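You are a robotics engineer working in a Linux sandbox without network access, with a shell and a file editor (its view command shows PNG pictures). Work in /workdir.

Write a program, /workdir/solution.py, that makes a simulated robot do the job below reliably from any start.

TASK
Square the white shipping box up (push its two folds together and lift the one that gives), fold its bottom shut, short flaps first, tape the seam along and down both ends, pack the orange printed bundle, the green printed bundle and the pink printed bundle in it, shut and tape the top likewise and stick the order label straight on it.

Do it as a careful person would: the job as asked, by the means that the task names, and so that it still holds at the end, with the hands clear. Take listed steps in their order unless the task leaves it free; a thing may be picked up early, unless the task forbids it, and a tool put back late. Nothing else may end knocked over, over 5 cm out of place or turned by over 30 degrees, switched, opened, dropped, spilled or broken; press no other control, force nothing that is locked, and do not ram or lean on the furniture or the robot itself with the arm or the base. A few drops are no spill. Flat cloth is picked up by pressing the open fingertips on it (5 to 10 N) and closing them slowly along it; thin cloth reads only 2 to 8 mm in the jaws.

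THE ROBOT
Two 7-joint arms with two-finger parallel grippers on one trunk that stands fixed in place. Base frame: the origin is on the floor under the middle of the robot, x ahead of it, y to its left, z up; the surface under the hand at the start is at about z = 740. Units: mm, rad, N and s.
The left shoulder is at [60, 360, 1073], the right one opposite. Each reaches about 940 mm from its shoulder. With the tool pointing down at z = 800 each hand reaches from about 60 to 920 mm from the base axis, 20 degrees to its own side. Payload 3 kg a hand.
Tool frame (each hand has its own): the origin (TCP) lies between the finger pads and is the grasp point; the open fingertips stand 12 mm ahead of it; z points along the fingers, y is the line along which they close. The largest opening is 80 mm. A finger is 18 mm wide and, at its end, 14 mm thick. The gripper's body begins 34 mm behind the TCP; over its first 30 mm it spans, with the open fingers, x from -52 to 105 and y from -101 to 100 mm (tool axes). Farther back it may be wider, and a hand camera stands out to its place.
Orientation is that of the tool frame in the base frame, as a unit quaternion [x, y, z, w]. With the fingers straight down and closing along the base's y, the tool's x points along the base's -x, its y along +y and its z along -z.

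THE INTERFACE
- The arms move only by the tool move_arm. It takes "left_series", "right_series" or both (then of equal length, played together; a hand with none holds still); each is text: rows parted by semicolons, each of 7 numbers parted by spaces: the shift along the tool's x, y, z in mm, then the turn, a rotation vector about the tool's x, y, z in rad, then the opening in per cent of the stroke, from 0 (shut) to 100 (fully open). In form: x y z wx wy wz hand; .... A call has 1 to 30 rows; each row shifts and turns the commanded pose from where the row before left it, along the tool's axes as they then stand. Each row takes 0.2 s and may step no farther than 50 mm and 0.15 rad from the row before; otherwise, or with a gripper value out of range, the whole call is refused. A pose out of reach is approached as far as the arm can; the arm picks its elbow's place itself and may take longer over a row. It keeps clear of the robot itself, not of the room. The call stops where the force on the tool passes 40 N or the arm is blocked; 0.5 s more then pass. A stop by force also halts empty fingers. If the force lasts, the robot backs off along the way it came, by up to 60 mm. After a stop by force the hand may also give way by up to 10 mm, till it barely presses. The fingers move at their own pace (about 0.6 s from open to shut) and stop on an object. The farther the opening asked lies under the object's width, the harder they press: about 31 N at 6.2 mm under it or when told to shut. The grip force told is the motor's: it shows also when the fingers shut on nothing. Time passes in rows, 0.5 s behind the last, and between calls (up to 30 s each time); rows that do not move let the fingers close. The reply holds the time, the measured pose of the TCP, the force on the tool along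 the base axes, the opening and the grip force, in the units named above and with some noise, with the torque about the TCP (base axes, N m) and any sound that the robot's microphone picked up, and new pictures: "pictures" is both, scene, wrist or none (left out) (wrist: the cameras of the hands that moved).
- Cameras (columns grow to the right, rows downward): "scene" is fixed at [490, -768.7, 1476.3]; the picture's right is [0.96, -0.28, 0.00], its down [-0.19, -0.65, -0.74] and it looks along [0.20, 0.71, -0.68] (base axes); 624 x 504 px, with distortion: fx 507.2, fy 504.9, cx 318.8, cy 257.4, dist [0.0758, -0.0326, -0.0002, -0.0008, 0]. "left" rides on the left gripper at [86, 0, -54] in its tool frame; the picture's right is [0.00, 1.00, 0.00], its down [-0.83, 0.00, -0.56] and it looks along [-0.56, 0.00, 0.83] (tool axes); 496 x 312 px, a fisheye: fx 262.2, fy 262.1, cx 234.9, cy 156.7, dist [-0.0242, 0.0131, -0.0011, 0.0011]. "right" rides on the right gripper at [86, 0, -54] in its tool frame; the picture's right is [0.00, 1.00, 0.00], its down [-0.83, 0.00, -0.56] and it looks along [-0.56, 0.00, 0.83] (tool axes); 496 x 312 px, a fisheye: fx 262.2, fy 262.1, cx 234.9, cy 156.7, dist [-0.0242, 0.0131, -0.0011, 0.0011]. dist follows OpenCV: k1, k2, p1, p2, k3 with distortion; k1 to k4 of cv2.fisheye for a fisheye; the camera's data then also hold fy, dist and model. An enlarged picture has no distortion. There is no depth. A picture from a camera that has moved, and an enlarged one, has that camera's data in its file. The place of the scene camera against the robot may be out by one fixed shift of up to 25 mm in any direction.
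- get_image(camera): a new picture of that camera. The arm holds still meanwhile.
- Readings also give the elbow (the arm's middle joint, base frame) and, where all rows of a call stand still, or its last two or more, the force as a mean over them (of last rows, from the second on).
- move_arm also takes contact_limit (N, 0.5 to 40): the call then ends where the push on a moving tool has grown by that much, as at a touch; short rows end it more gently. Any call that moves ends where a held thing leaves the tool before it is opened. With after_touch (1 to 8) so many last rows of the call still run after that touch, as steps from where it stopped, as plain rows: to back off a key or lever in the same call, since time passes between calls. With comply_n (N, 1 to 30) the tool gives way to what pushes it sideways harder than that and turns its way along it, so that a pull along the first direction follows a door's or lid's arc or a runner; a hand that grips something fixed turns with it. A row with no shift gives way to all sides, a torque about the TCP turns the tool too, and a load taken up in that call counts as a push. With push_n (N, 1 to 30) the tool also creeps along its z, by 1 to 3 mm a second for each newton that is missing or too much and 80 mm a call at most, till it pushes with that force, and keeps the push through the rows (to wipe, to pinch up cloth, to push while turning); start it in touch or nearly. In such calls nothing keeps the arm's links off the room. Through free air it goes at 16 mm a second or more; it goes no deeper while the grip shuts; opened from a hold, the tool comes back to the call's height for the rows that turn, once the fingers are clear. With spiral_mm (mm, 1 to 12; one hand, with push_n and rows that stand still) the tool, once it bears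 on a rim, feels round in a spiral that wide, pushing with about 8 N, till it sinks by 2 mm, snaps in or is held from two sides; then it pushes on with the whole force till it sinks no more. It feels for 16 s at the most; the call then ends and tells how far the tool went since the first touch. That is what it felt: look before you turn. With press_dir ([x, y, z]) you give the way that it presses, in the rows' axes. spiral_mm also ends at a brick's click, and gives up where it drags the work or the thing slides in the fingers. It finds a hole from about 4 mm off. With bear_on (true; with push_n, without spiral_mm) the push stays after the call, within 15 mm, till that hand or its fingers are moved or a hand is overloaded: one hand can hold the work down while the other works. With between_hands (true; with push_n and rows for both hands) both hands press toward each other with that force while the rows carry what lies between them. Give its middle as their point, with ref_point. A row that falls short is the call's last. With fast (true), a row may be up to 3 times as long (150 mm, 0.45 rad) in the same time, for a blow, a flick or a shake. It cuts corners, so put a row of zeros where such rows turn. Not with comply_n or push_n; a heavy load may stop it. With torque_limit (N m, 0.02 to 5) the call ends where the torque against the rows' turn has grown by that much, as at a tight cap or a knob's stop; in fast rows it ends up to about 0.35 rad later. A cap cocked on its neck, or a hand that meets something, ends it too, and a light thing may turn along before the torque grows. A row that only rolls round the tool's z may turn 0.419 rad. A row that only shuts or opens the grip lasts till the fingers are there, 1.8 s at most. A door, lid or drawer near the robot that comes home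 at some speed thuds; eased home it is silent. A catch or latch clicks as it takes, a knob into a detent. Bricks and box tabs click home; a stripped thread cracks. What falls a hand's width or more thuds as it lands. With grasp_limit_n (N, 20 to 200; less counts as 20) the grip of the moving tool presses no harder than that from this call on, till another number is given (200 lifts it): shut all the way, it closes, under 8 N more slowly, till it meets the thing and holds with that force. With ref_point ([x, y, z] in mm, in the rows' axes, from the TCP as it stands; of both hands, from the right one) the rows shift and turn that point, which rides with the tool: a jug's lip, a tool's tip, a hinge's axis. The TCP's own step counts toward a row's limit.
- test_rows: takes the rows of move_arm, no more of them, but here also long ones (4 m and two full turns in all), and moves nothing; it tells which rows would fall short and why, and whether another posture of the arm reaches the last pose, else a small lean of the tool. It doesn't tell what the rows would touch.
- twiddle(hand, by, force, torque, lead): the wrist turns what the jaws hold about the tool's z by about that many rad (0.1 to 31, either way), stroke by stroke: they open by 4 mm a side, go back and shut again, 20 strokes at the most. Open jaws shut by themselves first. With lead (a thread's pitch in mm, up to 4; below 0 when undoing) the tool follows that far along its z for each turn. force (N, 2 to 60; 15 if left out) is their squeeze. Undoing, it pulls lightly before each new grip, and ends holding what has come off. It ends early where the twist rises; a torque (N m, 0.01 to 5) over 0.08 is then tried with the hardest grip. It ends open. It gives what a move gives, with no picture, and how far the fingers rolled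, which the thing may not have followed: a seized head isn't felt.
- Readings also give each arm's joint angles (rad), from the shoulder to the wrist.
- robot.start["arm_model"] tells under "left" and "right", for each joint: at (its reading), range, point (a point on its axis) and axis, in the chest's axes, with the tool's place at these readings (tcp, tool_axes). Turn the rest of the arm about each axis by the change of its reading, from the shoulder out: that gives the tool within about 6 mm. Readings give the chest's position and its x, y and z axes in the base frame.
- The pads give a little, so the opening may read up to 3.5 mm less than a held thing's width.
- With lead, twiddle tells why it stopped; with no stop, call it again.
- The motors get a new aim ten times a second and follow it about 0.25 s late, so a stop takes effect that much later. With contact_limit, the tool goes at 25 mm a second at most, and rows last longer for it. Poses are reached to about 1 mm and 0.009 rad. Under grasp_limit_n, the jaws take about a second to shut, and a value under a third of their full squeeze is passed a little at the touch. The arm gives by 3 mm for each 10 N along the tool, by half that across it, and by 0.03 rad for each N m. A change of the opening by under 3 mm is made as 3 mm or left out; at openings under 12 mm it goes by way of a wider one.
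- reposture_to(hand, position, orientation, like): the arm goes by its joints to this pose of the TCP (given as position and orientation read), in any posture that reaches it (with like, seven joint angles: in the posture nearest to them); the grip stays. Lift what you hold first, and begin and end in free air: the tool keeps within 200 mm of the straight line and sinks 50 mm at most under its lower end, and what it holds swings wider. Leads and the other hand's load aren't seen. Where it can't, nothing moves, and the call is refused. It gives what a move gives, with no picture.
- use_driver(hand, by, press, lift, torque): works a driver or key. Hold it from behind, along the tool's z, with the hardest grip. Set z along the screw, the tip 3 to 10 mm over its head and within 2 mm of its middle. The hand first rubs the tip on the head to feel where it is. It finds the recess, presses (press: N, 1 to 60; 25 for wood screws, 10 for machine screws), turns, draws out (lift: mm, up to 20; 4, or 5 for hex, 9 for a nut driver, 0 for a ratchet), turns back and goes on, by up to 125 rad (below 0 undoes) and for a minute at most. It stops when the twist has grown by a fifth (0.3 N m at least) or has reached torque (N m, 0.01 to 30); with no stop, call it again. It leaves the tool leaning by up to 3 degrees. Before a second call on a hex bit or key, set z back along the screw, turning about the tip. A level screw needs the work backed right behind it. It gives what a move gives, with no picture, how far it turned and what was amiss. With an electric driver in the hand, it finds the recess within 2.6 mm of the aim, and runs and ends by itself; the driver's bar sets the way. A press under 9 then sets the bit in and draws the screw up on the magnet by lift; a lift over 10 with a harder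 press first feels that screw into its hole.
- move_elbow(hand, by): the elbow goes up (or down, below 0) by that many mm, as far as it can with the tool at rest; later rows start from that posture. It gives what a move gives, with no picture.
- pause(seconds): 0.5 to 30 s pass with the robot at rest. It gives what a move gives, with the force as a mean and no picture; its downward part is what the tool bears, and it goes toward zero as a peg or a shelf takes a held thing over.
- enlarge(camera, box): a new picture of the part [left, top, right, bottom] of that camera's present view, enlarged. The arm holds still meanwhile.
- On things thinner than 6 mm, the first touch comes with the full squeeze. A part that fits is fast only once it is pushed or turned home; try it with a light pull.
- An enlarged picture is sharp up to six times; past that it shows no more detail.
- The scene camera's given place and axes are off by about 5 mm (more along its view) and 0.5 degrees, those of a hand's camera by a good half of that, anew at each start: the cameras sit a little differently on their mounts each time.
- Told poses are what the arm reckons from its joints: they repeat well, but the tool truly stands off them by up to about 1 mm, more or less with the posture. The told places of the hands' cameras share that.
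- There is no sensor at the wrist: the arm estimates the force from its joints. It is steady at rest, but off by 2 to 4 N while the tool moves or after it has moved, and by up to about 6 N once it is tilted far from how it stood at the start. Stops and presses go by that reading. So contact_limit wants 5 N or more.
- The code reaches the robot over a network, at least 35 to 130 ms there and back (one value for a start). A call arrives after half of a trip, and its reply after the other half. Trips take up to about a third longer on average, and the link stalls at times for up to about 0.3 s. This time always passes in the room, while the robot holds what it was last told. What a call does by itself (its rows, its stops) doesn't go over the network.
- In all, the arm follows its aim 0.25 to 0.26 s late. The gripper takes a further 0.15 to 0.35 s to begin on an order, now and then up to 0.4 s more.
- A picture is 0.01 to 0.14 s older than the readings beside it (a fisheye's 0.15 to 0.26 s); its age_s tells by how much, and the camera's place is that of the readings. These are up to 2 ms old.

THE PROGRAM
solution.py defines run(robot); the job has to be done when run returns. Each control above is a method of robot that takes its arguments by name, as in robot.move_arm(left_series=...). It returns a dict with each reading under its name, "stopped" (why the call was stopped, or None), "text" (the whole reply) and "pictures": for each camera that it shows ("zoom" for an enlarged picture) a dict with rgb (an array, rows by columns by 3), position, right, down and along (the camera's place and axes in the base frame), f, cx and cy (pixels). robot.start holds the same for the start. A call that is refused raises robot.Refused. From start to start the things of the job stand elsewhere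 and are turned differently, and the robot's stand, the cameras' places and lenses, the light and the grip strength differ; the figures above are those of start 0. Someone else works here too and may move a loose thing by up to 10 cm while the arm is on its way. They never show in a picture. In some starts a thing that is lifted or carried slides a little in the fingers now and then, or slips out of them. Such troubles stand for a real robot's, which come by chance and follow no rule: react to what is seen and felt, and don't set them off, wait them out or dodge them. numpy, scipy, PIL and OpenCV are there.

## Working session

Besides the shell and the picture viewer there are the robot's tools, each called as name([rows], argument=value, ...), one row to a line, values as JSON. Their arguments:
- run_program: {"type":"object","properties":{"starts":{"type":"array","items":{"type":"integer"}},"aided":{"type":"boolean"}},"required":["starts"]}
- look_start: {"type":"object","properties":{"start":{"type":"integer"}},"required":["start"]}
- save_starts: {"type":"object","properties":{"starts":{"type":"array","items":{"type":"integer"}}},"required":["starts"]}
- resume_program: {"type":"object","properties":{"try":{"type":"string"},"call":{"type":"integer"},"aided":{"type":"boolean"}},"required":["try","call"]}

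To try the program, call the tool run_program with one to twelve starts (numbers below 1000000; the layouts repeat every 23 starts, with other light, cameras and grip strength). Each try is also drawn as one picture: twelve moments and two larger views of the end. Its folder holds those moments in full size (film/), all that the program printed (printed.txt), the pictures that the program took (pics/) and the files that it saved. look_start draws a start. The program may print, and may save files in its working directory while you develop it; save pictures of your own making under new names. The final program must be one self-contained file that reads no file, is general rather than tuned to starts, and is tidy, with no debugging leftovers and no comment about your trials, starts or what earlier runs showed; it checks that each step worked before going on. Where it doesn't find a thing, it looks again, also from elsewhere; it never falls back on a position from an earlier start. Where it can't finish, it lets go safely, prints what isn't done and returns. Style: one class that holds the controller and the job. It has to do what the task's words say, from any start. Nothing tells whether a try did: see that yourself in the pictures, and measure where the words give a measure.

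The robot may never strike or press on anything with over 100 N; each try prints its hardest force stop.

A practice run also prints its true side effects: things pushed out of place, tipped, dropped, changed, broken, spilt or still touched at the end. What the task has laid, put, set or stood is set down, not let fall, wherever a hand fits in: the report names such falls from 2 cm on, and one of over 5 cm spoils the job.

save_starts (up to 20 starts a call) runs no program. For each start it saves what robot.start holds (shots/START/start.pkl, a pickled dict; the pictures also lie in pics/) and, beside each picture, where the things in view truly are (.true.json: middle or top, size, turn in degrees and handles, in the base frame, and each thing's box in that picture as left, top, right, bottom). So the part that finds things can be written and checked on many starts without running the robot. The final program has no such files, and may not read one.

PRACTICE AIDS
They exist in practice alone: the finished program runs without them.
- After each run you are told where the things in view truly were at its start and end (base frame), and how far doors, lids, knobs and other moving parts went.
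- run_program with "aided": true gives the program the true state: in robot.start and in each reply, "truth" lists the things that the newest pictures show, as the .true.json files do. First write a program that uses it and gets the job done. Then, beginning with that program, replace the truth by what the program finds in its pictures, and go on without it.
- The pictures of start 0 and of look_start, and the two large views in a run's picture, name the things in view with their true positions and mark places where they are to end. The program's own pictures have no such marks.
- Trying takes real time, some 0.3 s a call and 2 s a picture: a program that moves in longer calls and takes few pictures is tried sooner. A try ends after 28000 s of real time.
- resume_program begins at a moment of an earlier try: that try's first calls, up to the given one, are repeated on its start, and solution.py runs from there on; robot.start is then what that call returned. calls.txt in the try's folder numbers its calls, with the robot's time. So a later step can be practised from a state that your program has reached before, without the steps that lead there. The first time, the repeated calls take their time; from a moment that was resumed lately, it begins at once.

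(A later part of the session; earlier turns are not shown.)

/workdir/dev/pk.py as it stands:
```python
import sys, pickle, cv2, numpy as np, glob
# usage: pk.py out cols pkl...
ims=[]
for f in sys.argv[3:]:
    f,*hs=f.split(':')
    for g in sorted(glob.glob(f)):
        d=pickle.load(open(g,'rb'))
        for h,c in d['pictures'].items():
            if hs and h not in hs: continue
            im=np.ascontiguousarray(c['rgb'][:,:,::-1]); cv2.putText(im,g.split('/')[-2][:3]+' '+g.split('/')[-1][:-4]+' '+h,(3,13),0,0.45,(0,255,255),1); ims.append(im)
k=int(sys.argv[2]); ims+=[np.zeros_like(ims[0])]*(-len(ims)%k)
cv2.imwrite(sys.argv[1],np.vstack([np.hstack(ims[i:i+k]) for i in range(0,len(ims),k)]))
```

View /tmp/m.png

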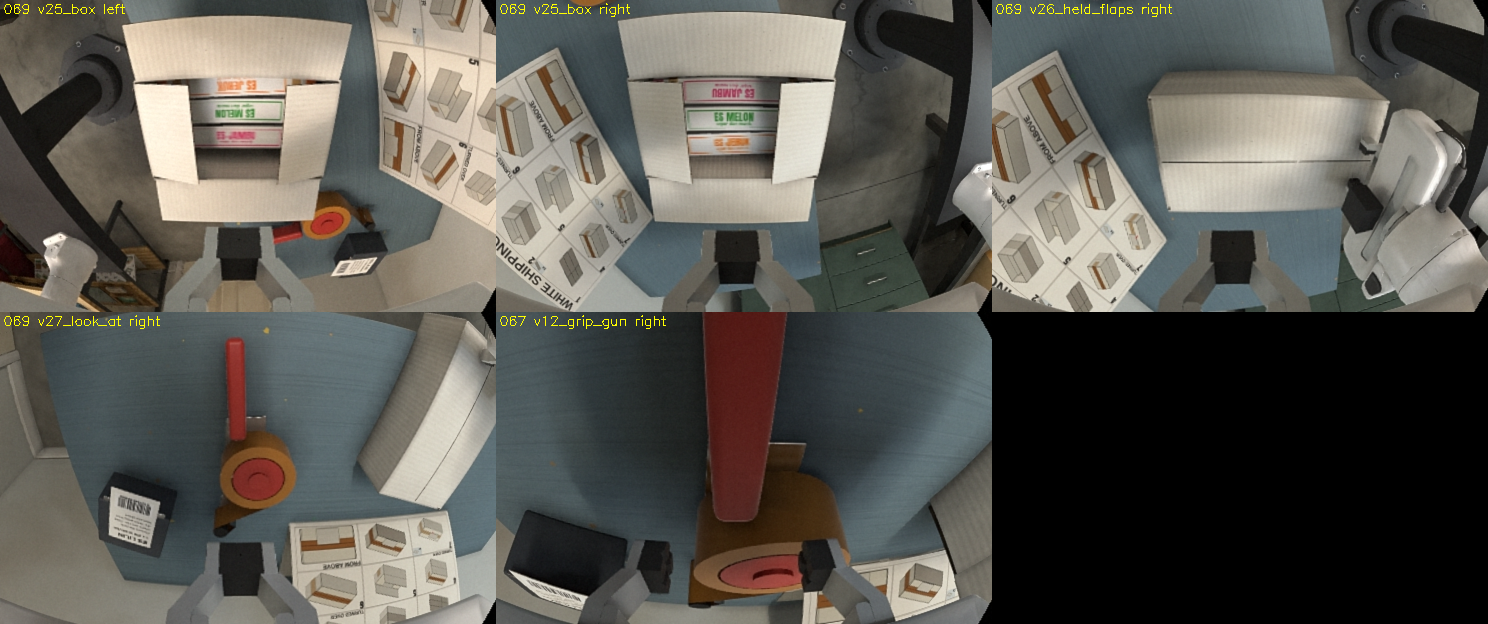

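```bash
cd /workdir/runs/070_start5; awk '{print}' log.txt | sed 's/^\([0-9]* t[0-9]* [a-z_]*\) [^|]*|/\1/' | cut -c1-120 | sed -n '1,75p' | awk 'NR%1==0' | grep -v "feel_wall\|start_tape\| look " ; cd ../../dev; python3 pk.py /tmp/m.png 2 '../runs/070_start5/v3[0-2]*.pkl'
```

```text
278 t743 rise [ 724 -153 1102] f[0.1 1.4 0.1] w0 j[-0.5 1. 1.5 1.3 -1. 1.7 -0.5] | 
279 t746 repose [ 520 -300 1130] f[0.8 1.3 0.8] w0 j[ 0.1 -0.3 0.1 2.2 0. 1.2 0.1] | 
280 t747 fetch_gun [ 520 -300 1130] f[0.1 1. 0.8] w0 j[ 0.1 -0.3 0.1 2.2 0. 1.2 0.1] | 
281 t749 travel [ 682 -379 1030] f[-0.8 0. 0.2] w0 j[-0. 0.3 -0. 1.8 0. 1. -0. ] | 
283 t751 travel [ 741 -376 901] f[-1. 1.3 0. ] w56 j[-0. 0.5 0. 1.9 0. 0.5 -0.1] | 
284 t752 grip_gun [ 741 -377 818] f[-0.8 0.1 -0.1] w56 j[-0. 0.7 0. 1.9 0. 0.3 -0.1] | 
286 t755 grip_gun [ 741 -376 768] f[-1. 0.8 0.5] w56 j[-0. 0.8 0. 1.8 0. 0.2 -0.1] | 
287 t757 grip [ 741 -377 768] f[0.1 0.8 0.3] w22 j[-0. 0.8 0. 1.8 0. 0.3 -0.1] | 
288 t763 fetch_gun [ 765 -313 1095] f[-0.1 1.5 -4.6] w22 j[ 0.2 0.4 -0.1 1.5 -0.2 1. 0.9] | 
289 t770 fetch_gun [ 813 -189 1150] f[-0.5 0.1 -3.6] w22 j[-0.2 0.6 0.3 1.4 1.3 1.1 1.3] | 
290 t773 look_at_held_gun [ 874 -104 1057] f[-1. -0.5 -3.6] w22 j[-0. 0.9 0.3 1. 1.2 1. 1.3] | 
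291 t773 look_at_held_gun [ 874 -104 1057] f[-1. -0.5 -3.6] w22 j[-0. 0.9 0.3 1. 1.2 1. 1.3] | 
304 t796 tape [ 818 -88 1017] f[-0.2 -1.3 5. ] w22 j[-0.1 0.8 0.4 1.4 1.3 0.9 1.2] | rip
305 t802 hold_taped_part [ 818 -88 1017] f[-0.8 -0.1 5.9] w22 j[-0.1 0.8 0.4 1.4 1.3 0.9 1.2] | 
306 t804 hold_taped_part [ 818 -88 1017] f[-0.7 -0.4 4.9] w22 j[-0.1 0.8 0.4 1.4 1.3 0.9 1.2] | 
307 t810 tape [ 592 -25 1021] f[ 1.4 -1.4 7.4] w22 j[-0.1 0.2 0.5 2.2 2. 0.8 0.2] | rip, rip, rip, rip, rip
308 t814 tape [464 12 989] f[-2.2 -0.4 -0.4] w22 j[ 0. 0. 0.6 2.5 2.5 0.9 -0.5] | rip, rip
309 t819 tape [434 20 957] f[-0.5 -1. -2.7] w22 j[ 0. 0.1 0.6 2.6 2.6 1. -0.8] | 
313 t826 tape [442 18 909] f[-4.1 0.8 -2.6] w22 j[ 0. 0.3 0.6 2.6 2.6 1. -0.9] | rip, rip, snap, rip
314 t828 tape [457 13 922] f[-2.9 -0.4 -4.1] w22 j[ 0. 0.2 0.6 2.5 2.6 1. -0.7] | rip
315 t830 tape [469 10 931] f[-3.3 0.4 -4. ] w22 j[-0. 0.2 0.6 2.5 2.5 0.9 -0.6] | snap
316 t833 tape [419 24 930] f[-0.2 -1.8 -4.7] w22 j[ 0. 0.2 0.6 2.6 2.6 1. -0.6] | 
317 t835 leave_box_top [419 24 930] f[-1. -0.7 -4.7] w22 j[ 0. 0.1 0.6 2.6 2.6 1. -0.6] | 
318 t836 rise [419 24 930] f[-0.4 -0.6 -3.5] w22 j[ 0. 0.1 0.6 2.6 2.6 1. -0.6] | 
319 t840 repose [419 24 931] f[-2. -0.6 -3.7] w22 j[ 0. 0.1 0.6 2.6 2.6 1. -0.6] | 
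320 t844 tape [ 585 -23 1084] f[-1.3 0.7 -3.8] w22 j[-0.1 0.1 0.5 2.2 1.9 0.8 0.5] | 
321 t845 rise [ 585 -23 1084] f[-1.1 0.4 -4.1] w22 j[-0.1 0.1 0.5 2.2 1.9 0.8 0.5] | 
322 t852 return_gun [ 810 -188 1151] f[-0.8 -0.5 -3.2] w22 j[ 0.1 0.6 -0. 1. 0.4 1.3 1.9] | 
323 t859 return_gun [ 740 -377 1038] f[-0.1 1.1 -3.7] w22 j[-0. 0.3 0. 1.8 0. 0.7 -0.1] | 
324 t863 return_gun [ 741 -377 789] f[ 0. 0.6 -3.7] w22 j[-0. 0.7 0. 1.9 0. 0.3 -0.1] | 
325 t864 return_gun [ 742 -377 770] f[-0.4 0.4 -0.2] w22 j[-0. 0.8 0. 1.9 0. 0.2 -0.1] | 
326 t866 grip [ 742 -377 769] f[ 0.5 1. -0.1] w56 j[-0. 0.8 0. 1.8 0. 0.3 -0.1] | 
327 t868 rise [ 740 -377 902] f[0. 1.2 0.4] w56 j[-0. 0.5 0. 1.9 0. 0.5 -0.1] | 
328 t873 travel [ 673 -138 1020] f[0. 1.3 1. ] w56 j[ 0.1 0.4 0.3 1.7 -0.1 1.1 -0.9] | 
331 t874 rise [ 673 -138 1020] f[0. 0.7 1.1] w56 j[ 0.1 0.4 0.3 1.7 -0.1 1.1 -0.9] | 
332 t877 repose [ 673 -138 1020] f[-0.1 0.9 -0.1] w56 j[ 0.1 0.4 0.3 1.7 -0.1 1.1 -0.9] | 
333 t881 travel [ 825 -543 1022] f[-0.5 1.3 0.1] w56 j[-0.2 0.9 -0.1 0.8 0.1 1.4 -0.3] | 
335 t885 travel [ 739 -492 964] f[-0.2 -0.4 1.6] w40 j[ 0.1 0.6 -0.4 1.6 0.2 1. 1.6] | 
336 t889 peel_label [ 805 -517 844] f[-0.4 0.6 0.4] w40 j[ 0.2 1. -0.4 1.8 0.1 -0.5 1.9] | 
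337 t892 peel_label [ 829 -526 826] f[ 0.8 0.2 -1.3] w40 j[ 0.1 1.1 -0.3 1.6 0.2 -0.5 1.8] | 
338 t894 grip [ 831 -526 832] f[ 3.5 -1.9 5.1] w0 j[ 0.1 1.1 -0.3 1.6 0.2 -0.5 1.8] | 
339 t896 peel_label [ 826 -525 847] f[0.5 0.8 0.3] w0 j[ 0.1 1. -0.3 1.7 0.2 -0.5 1.8] | 
340 t900 peel_label [ 829 -525 946] f[ 1. 0.6 -1.2] w0 j[ 0.1 0.8 -0.3 1.8 0.2 -0.4 1.7] | 
341 t903 peel_label [ 787 -510 1042] f[-0.5 1. -0.5] w0 j[ 0.2 0.4 -0.4 1.9 0.2 0. 1.7] | 
342 t909 stick_label [ 672 -87 1013] f[-0.1 1.4 -0.1] w0 j[ 1.7 1. -1.4 2. 0.9 0.4 1.9] | 
343 t912 stick_label [680 -90 953] f[0.1 0.5 1.3] w0 j[ 1.6 1.1 -1.2 2. 1. 0.3 1.9] | 
345 t915 stick_label [680 -90 920] f[0.4 0.8 0.6] w0 j[ 1.6 1.1 -1.1 2. 1. 0.2 1.9] | 
346 t920 stick_label [645 -80 866] f[ 1.4 -0.7 0.8] w0 j[ 1.6 1. -1.1 2. 1. 0.4 1.8] | 
347 t922 grip [645 -80 866] f[ 0.1 -0.2 0.9] w20 j[ 1.6 1. -1.1 2. 1. 0.4 1.8] | 
348 t925 stick_label [610 -70 871] f[-0.6 1.2 1.3] w20 j[ 1.5 0.9 -1.1 2. 0.9 0.8 1.8] | 
349 t927 stick_label [600 -66 933] f[-0.2 0. 0. ] w0 j[ 1.5 0.7 -1.2 1.9 0.8 1. 1.9] | 
350 t929 stick_label [ 728 -103 858] f[-1.4 -0.5 1.8] w0 j[ 1. 1. -0.9 1.4 0.9 1.1 1.8] | 
351 t936 stick_label [647 -80 848] f[-5.7 1. 13.1] w0 j[ 1.3 0.9 -1. 1.8 0.9 1. 1.8] | 
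352 t937 stick_label [646 -80 857] f[0.1 0.4 0.6] w0 j[ 1.3 0.9 -1. 1.8 0.9 1. 1.8] | 
```

View /tmp/m.png

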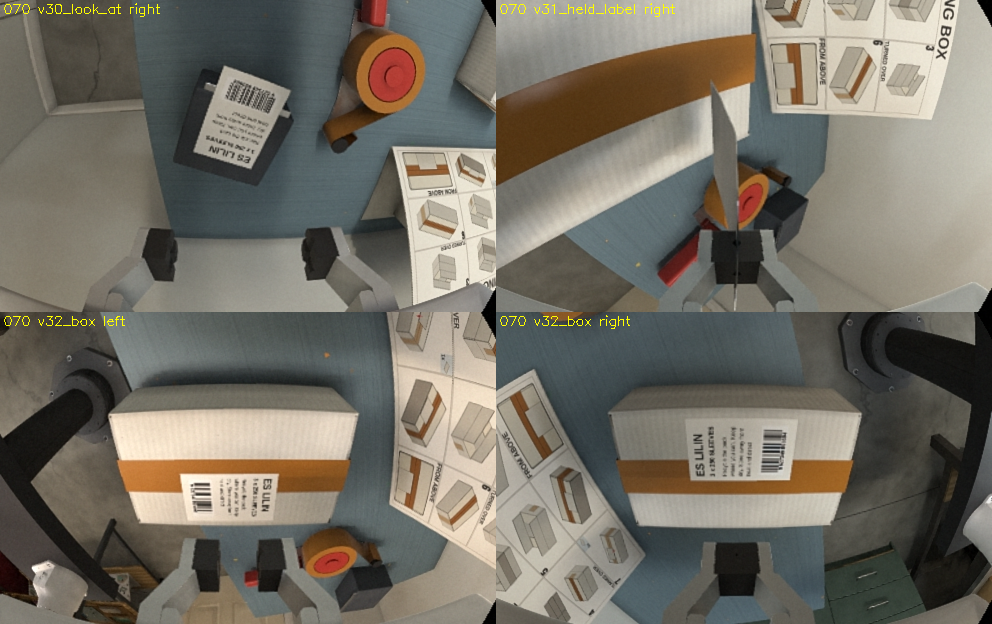

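View /workdir/runs/070_start5/film.png

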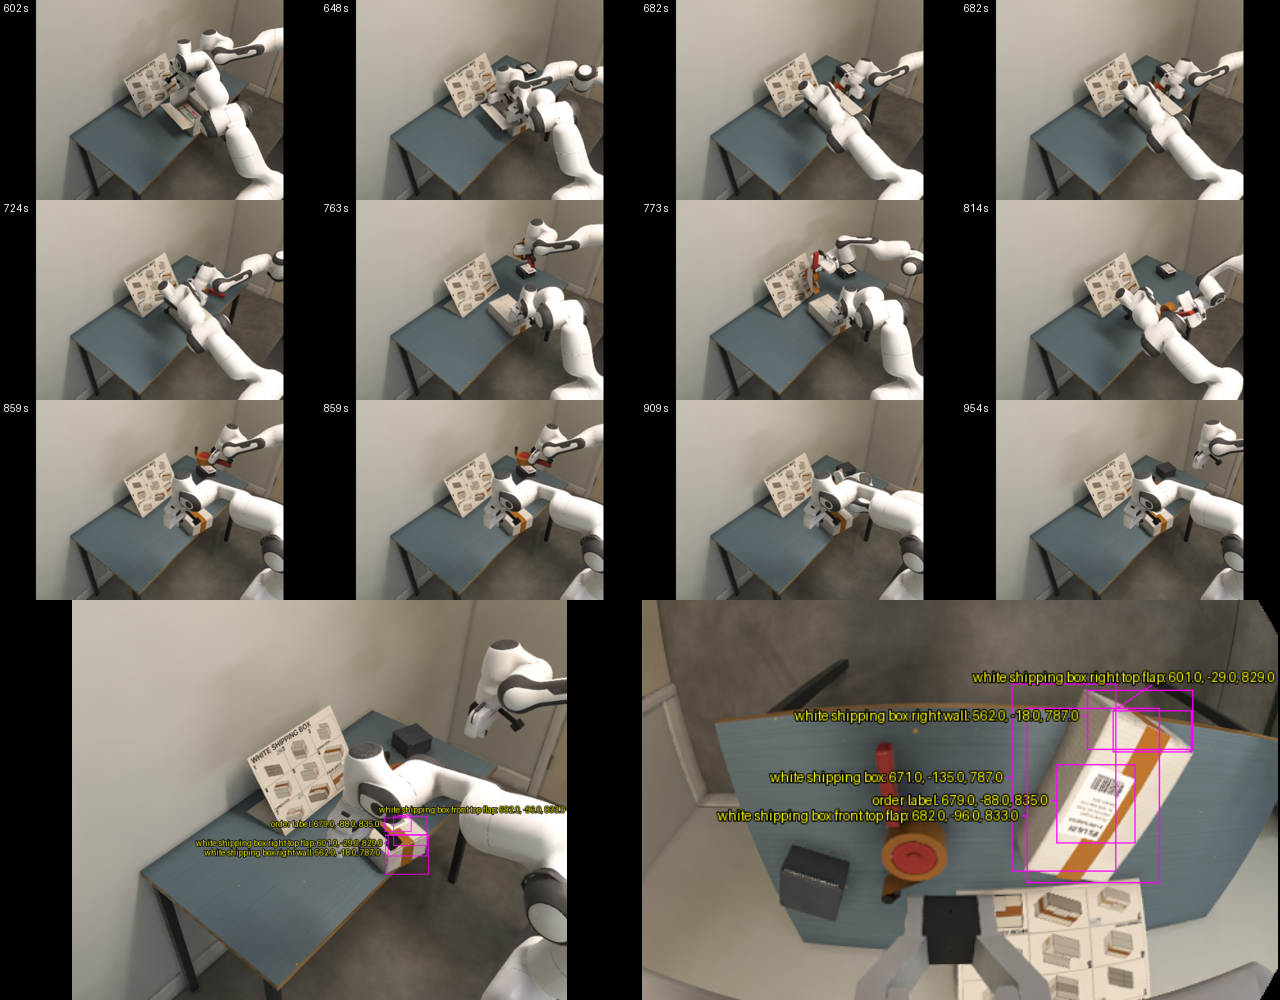

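```bash
cd /workdir; ls; wc -l src/*.py dev/*.py; ls runs | tail -20
```

```text
dev
pics
runs
shots
solution.py
src
start0
   155 src/a_head.py
   223 src/b_vision.py
   148 src/c_ctrl.py
   139 src/d_look.py
   706 src/e_job.py
    48 src/y_aids.py
     0 src/y_exp.py
    71 src/z_dev.py
   276 dev/base.py
    23 dev/c1.py
    51 dev/dry.py
    17 dev/e1.py
     6 dev/ed.py
    14 dev/k1.py
    35 dev/k2.py
    26 dev/k3.py
    19 dev/k4.py
    28 dev/lay.py
    63 dev/lib.py
     9 dev/mk.py
    14 dev/mont.py
    12 dev/pk.py
     2 dev/steps.py
    13 dev/t1.py
     9 dev/t10.py
     4 dev/t11.py
     6 dev/t12.py
    12 dev/t13.py
    10 dev/t14.py
    22 dev/t15.py
    14 dev/t16.py
     6 dev/t2.py
    13 dev/t3.py
    16 dev/t4.py
    13 dev/t5.py
    10 dev/t6.py
    13 dev/t7.py
    26 dev/t8.py
    13 dev/t9.py
  2285 total
062_start5
062_start8
063_start0
064_start0
064_start1
064_start10
064_start16
064_start3
064_start5
064_start8
065_start0
065_start10
066_start0
067_start10
067_start16
067_start3
067_start5
068_start5
069_start5
070_start5
```

```bash
cd /workdir; cat src/a_head.py src/c_ctrl.py
```

```text
"""Erect, tape, pack, seal and label a shipping box with two arms.

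Lengths are in mm and angles in degrees. A spot is (x, y, yaw) on the table; its
axes are u (along the thing) and n (to the left of u). A hand's pose is (place of
the TCP, rotation matrix), and a waypoint is a pose with the opening in per cent.
"""
from contextlib import suppress
from functools import partial
from itertools import product

import cv2
import numpy as np
from scipy.spatial.transform import Rotation

X, Y, Z = np.eye(3)
HANDS = ('left', 'right')
SIDE = {'left': 1, 'right': -1}
TABLE = 740.0
SHOULDER = {'left': np.array([60.0, 360.0, 1073.0]), 'right': np.array([60.0, -360.0, 1073.0])}
WRIST, REACH, APART = 210.0, 790.0, 270.0

# The hand in its own axes, and its bulky parts as (middle, half length in x, half length in y).
TIP, FINGER_HALF, FINGER_THICK = 12.0, 9.0, 14.0
HAND_PARTS = [([0.0, 0.0, -34.0], 32.0, 101.0), ([0.0, 0.0, -90.0], 32.0, 101.0), ([60.0, 0.0, -60.0], 45.0, 25.0)]

# The box: lengths between its creases, and outer half sizes.
LONG, WIDE, DEEP, FLAP, CARD = 270.0, 160.0, 91.0, 80.0, 3.4
HALF_LONG, HALF_WIDE = 138.5, 83.4
# Heights of the short and the long flaps' creases, upside down and upright.
CREASES = {'bottom': (909.0, 912.0), 'top': (830.0, 832.5)}
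FLOOR = 748.0

BUNDLE = np.array([245.0, 42.0, 28.0])
COLOURS = ('orange', 'green', 'pink')
# Ways to take a bundle: the hand's pitch and roll, and how far from the middle.
GRASPS = [(10.0, roll, off_centre) for roll in (0.0, -6.0, 6.0, -12.0, 12.0) for off_centre in (45.0, 65.0)]

# The tape gun as it lies, from the middle of its handle.
GUN_HEIGHT, GUN_HANDLE = 769.0, 22.0
GUN_GRIP, GUN_LEAN = np.array([57.0, 0.0, -2.0]), 15.0
ROLLER, ROLLER_RADIUS = np.array([235.0, -33.0, 0.0]), 12.0
TAPE_END = 58.0

LABEL = np.array([114.0, 76.0])
LABEL_HEIGHT = 815.0

# What each thing covers of the table, as discs (along, aside, radius); the label's includes its feeder.
FOOTPRINTS = {
    'gun': [(along, 0.0, 13.0) for along in range(-55, 70, 15)] + [(131.0, 26.0, 57.0), (235.0, -33.0, 25.0)],
    'label': [(along, aside, 0.0) for along in range(-36, 90, 20) for aside in (-59.0, 59.0)]
             + [(-57.0, aside, 0.0) for aside in (-38.0, 0.0, 38.0)],
    'box': [(along, aside, 20.0) for along in range(-120, 121, 30) for aside in range(-140, 141, 35)],
    **{colour: [(along, 0.0, 22.0) for along in range(-105, 106, 21)] for colour in COLOURS},
}

# Joint angles that the arms keep near to in each kind of work.
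POSTURES = {
    'home': {'left': [-0.06, -0.25, -0.06, 2.2, 0.0, 1.2, -0.12],
             'right': [0.06, -0.25, 0.06, 2.2, 0.0, 1.2, 0.12]},
    'tip': {'left': [-0.18, -0.11, 0.09, 2.36, 1.59, 1.22, -0.17],
            'right': [0.17, -0.11, -0.3, 2.35, 1.54, 1.22, -0.17]},
    'turn': {'left': [0.09, 0.6, -0.06, 1.4, 1.25, 1.7, -2.04],
             'right': [0.14, 0.0, -0.3, 2.3, 1.45, 1.3, -2.26]},
}


def unit(vector):
    return np.asarray(vector, float) / np.linalg.norm(vector)


def turn(axis, angle):
    return Rotation.from_rotvec(unit(axis) * np.radians(angle)).as_matrix()


def cos(angle):
    return np.cos(np.radians(angle))


def sin(angle):
    return np.sin(np.radians(angle))


def frame(z, x):
    """The rotation whose z axis is z and whose x axis is nearest to x."""
    z = unit(z)
    x = unit(x - z * (x @ z))
    return np.column_stack([x, np.cross(z, x), z])


def axes(spot, height=0.0):
    """A spot's middle at some height, and its axes u and n."""
    x, y, yaw = spot[:3]
    return np.array([x, y, height]), turn(Z, yaw) @ X, turn(Z, yaw) @ Y


def downward(camera, lean=0.0, toward=None):
    """Fingers down with the camera on the given side, the wrist leaning toward a side."""
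    return turn(np.cross(Z, camera if toward is None else toward), lean) @ frame(-Z, camera)


def resting(point, normal, rotation, opening=0.0):
    """The waypoint at which the fingertips just touch a face around a point."""
    across = FINGER_THICK + 0.4 * opening
    lift = FINGER_HALF * abs(rotation[:, 0] @ normal) + across * abs(rotation[:, 1] @ normal)
    return point + lift * normal - TIP * rotation[:, 2], rotation, opening


def shifted(waypoint, shift):
    return (waypoint[0] + shift, *waypoint[1:])


def raised(waypoint, height):
    return shifted(waypoint, max(0.0, height - waypoint[0][2]) * Z)


def bearing(vector):
    return np.degrees(np.arctan2(vector[1], vector[0]))


def stretch(hand, waypoint):
    """How far the wrist is from the shoulder."""
    return np.linalg.norm(waypoint[0] - WRIST * waypoint[1][:, 2] - SHOULDER[hand])


def clearance(spot, half_long, half_wide, things):
    """How far a rectangle on the table stays from things, given by their names and spots."""
    discs = np.vstack([np.array(FOOTPRINTS[name]) @ turn(Z, where[2]).T + [*(where[:2] - spot[:2]), 0.0]
                       for name, where in things.items()]) @ turn(Z, spot[2])
    beyond = np.abs(discs[:, :2]) - [half_long, half_wide]
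    return np.min(np.linalg.norm(np.maximum(beyond, 0.0), axis=1) + np.minimum(beyond.max(1), 0.0) - discs[:, 2])


def hand_clearance(waypoint, things):
    """How far the gripper's body and its camera stay from tall things, with the fingers about down."""
    place, rotation = waypoint[:2]
    return min(clearance([*(place + rotation @ middle)[:2], bearing(rotation[:, 0])],
                         half_x, half_y * np.hypot(*rotation[:2, 1]), things) for middle, half_x, half_y in HAND_PARTS)


def reaching(hand, place, rotation):
    """A pose, leaned about its fingertips toward the shoulder as far as the arm needs to get there."""
    tip = place + TIP * rotation[:, 2]
    for lean in range(25):
        leaned = turn(np.cross(Z, SHOULDER[hand] - tip), lean) @ rotation
        if stretch(hand, (tip - TIP * leaned[:, 2], leaned)) < REACH + 6.0:
            break
    return tip - TIP * leaned[:, 2], leaned


def last_joint(hand, waypoint):
    """About where the last joint stands with the fingers down; it runs from -209 to 119."""
    angle = bearing(-waypoint[1][:, 0]) - bearing(waypoint[0] - SHOULDER[hand])
    return (SIDE[hand] * angle + 225.0) % 360.0 - 225.0


class Packer:
    """Drives the robot through the job. A step that cannot be done raises RuntimeError."""

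    def __init__(self, robot):
        self.robot = robot
        self.reading = dict(robot.start)
        self.aim = {hand: self.pose(hand) for hand in HANDS}
        self.opening = {hand: 100.0 for hand in HANDS}
        self.heard = ''
        self.mounts = {hand: np.zeros(3) for hand in HANDS}
        self.pictures = []
        self.things = {}
        self.table_edge = None
        self.box = None
        self.corner = None
        self.state = 'flat'
        self.held = None
        self.put_down = None

    # ------------------------------------------------------------ controller

    def pose(self, hand):
        return (np.array(self.reading[hand + '_position'], float),
                Rotation.from_quat(self.reading[hand + '_orientation']).as_matrix())

    def force(self, hand):
        return np.array(self.reading[hand + '_contact_force'], float)

    def width(self, hand):
        return self.reading[hand + '_width']

    def holds(self, hand, thickness):
        return abs(self.width(hand) - thickness) < 4.5

    def note(self, reply):
        self.reading.update(reply)
        self.heard += str(reply.get('heard') or '')
        return reply

    def move(self, left=None, right=None, step=45.0, swing=8.0, settle=0, may_stop=False, **options):
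        """Play waypoints with one hand or both in step; tell whether they got to the end.

        A waypoint may be short or hold None for what stays as it is. No row goes
        farther than step or turns more than swing; settle rows stand still at the end.
        """
        ways = {hand: way if isinstance(way, list) else [way]
                for hand, way in zip(HANDS, (left, right)) if way is not None}
        tracks = {hand: [(*self.aim[hand], self.opening[hand])] for hand in ways}
        for index in range(max(map(len, ways.values()))):
            legs, count = {}, 1
            for hand, way in ways.items():
                start, given = tracks[hand][-1], (*way[min(index, len(way) - 1)], None, None)
                place, rotation, opening = (old if new is None else new for old, new in zip(start, given))
                place, rotation = reaching(hand, np.asarray(place, float), rotation)
                shift = place - start[0]
                spin = Rotation.from_matrix(start[1].T @ rotation).as_rotvec()
                legs[hand] = start, shift, spin, opening
                rows = max(np.linalg.norm(shift) / step, np.degrees(np.linalg.norm(spin)) / swing)
                count = max(count, int(np.ceil(rows)))
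            for hand, (start, shift, spin, opening) in legs.items():
                tracks[hand] += [(start[0] + shift * part,
                                  start[1] @ Rotation.from_rotvec(spin * part).as_matrix(), opening)
                                 for part in np.arange(1, count + 1) / count]
        for track in tracks.values():
            track += [track[-1]] * settle
        total = len(track)
        for first in range(0, total - 1, 30):
            parts = {hand: track[first:first + 31] for hand, track in tracks.items()}
            series = {hand + '_series': self.rows(part) for hand, part in parts.items()}
            reply = self.note(self.robot.move_arm(**series, **options))
            for hand, part in parts.items():
                self.aim[hand], self.opening[hand] = part[-1][:2], part[-1][2]
            why = reply['stopped'] or ('a pose is out of reach' if 'out of reach' in reply['text'] else None)
            if why:
                self.aim.update({hand: self.pose(hand) for hand in (HANDS if reply['stopped'] else ways)})
                if not may_stop:
                    raise RuntimeError(why)
                return False
        return True

    @staticmethod
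    def rows(track):
        return '; '.join(
            '%.3f %.3f %.3f %.6f %.6f %.6f %.1f' % (
                *(before.T @ (place - origin)), *Rotation.from_matrix(before.T @ rotation).as_rotvec(), opening)
            for (origin, before, _), (place, rotation, opening) in zip(track, track[1:]))

    def both(self, waypoint, stages, **options):
        """Move both hands through waypoint(hand, *stage) for each stage."""
        return self.move(*([waypoint(hand, *stage) for stage in stages] for hand in HANDS), **options)

    def grip(self, opening, *hands):
        self.move(**{hand: (None, None, opening) for hand in hands}, settle=4, may_stop=True)

    def rise(self, height, *hands, **options):
        """Take hands straight up to at least this height."""
        self.move(**{hand: raised(self.aim[hand], height) for hand in hands or HANDS}, **options)

    def travel(self, height, left=None, right=None, **options):
        """Bring hands over their waypoints at this height or more; they swivel well apart, each the way it can."""
        goals = {hand: raised(goal, height) for hand, goal in zip(HANDS, (left, right)) if goal is not None}
        starts = {hand: raised(self.aim[hand], height) if hand in goals else self.aim[hand] for hand in HANDS}
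        joints = {hand: (last_joint(hand, starts[hand]), last_joint(hand, goal)) for hand, goal in goals.items()}
        ways = {hand: [starts[hand]] for hand in goals}
        if max(abs(first - last) for first, last in joints.values()) > 25.0:
            for part in 0.0, 0.5, 1.0:
                places = {hand: start[0] + part * (goals.get(hand, start)[0] - start[0]) for hand, start in starts.items()}
                gap = places['left'] - places['right']
                lack = max(0.0, np.sqrt(max(0.0, APART ** 2 - gap[0] ** 2)) - gap[1]) / len(goals)
                for hand, goal in goals.items():
                    heading = bearing(places[hand] - SHOULDER[hand]) + SIDE[hand] * np.mean(joints[hand])
                    rotation = {0.0: starts[hand][1], 0.5: downward(turn(Z, heading) @ -X), 1.0: goal[1]}[part]
                    ways[hand].append((places[hand] + SIDE[hand] * lack * Y, rotation))
        self.move(**{hand: way + [goals[hand]] for hand, way in ways.items()}, **options)
        self.true_up(*goals)

    def true_up(self, *hands):
        """In free air, take out what the reckoned aim has drifted from the pose that the arm tells."""
        for hand in hands:
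            (place, rotation), (aimed_place, aimed) = self.pose(hand), self.aim[hand]
            error = Rotation.from_matrix(aimed.T @ rotation).as_rotvec()
            if np.linalg.norm(place - aimed_place) > 1.5 or np.linalg.norm(error) > 0.012:
                self.aim[hand] = place, aimed @ Rotation.from_rotvec(0.6 * error).as_matrix()

    def wait(self, seconds):
        self.note(self.robot.pause(seconds=seconds))

    def repose(self, hand, waypoint, posture):
        place, rotation = reaching(hand, *waypoint[:2])
        self.note(self.robot.reposture_to(hand=hand, position=place.tolist(), like=POSTURES[posture][hand],
                                          orientation=Rotation.from_matrix(rotation).as_quat().tolist()))
        self.aim[hand] = self.pose(hand)

    def go_home(self, *hands):
        hands = hands or HANDS
        self.rise(1100.0, *hands, may_stop=True)
        for hand in hands:
            self.repose(hand, (np.array([520.0, 300.0 * SIDE[hand], 1130.0]), downward(-X)), 'home')

    def hover(self, centre, side, apart, height):
        """Hold both hands above a thing, their cameras looking in from two sides."""
        self.travel(height, *((centre + SIDE[hand] * apart * side, downward(SIDE[hand] * side)) for hand in HANDS),
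                    settle=1)

    def peer(self, hand, centre, height):
        """Hold one hand where its camera has a thing on the table in full view."""
        self.travel(height, **{hand: (centre - 50.0 * X, downward(-X))}, settle=1)
```

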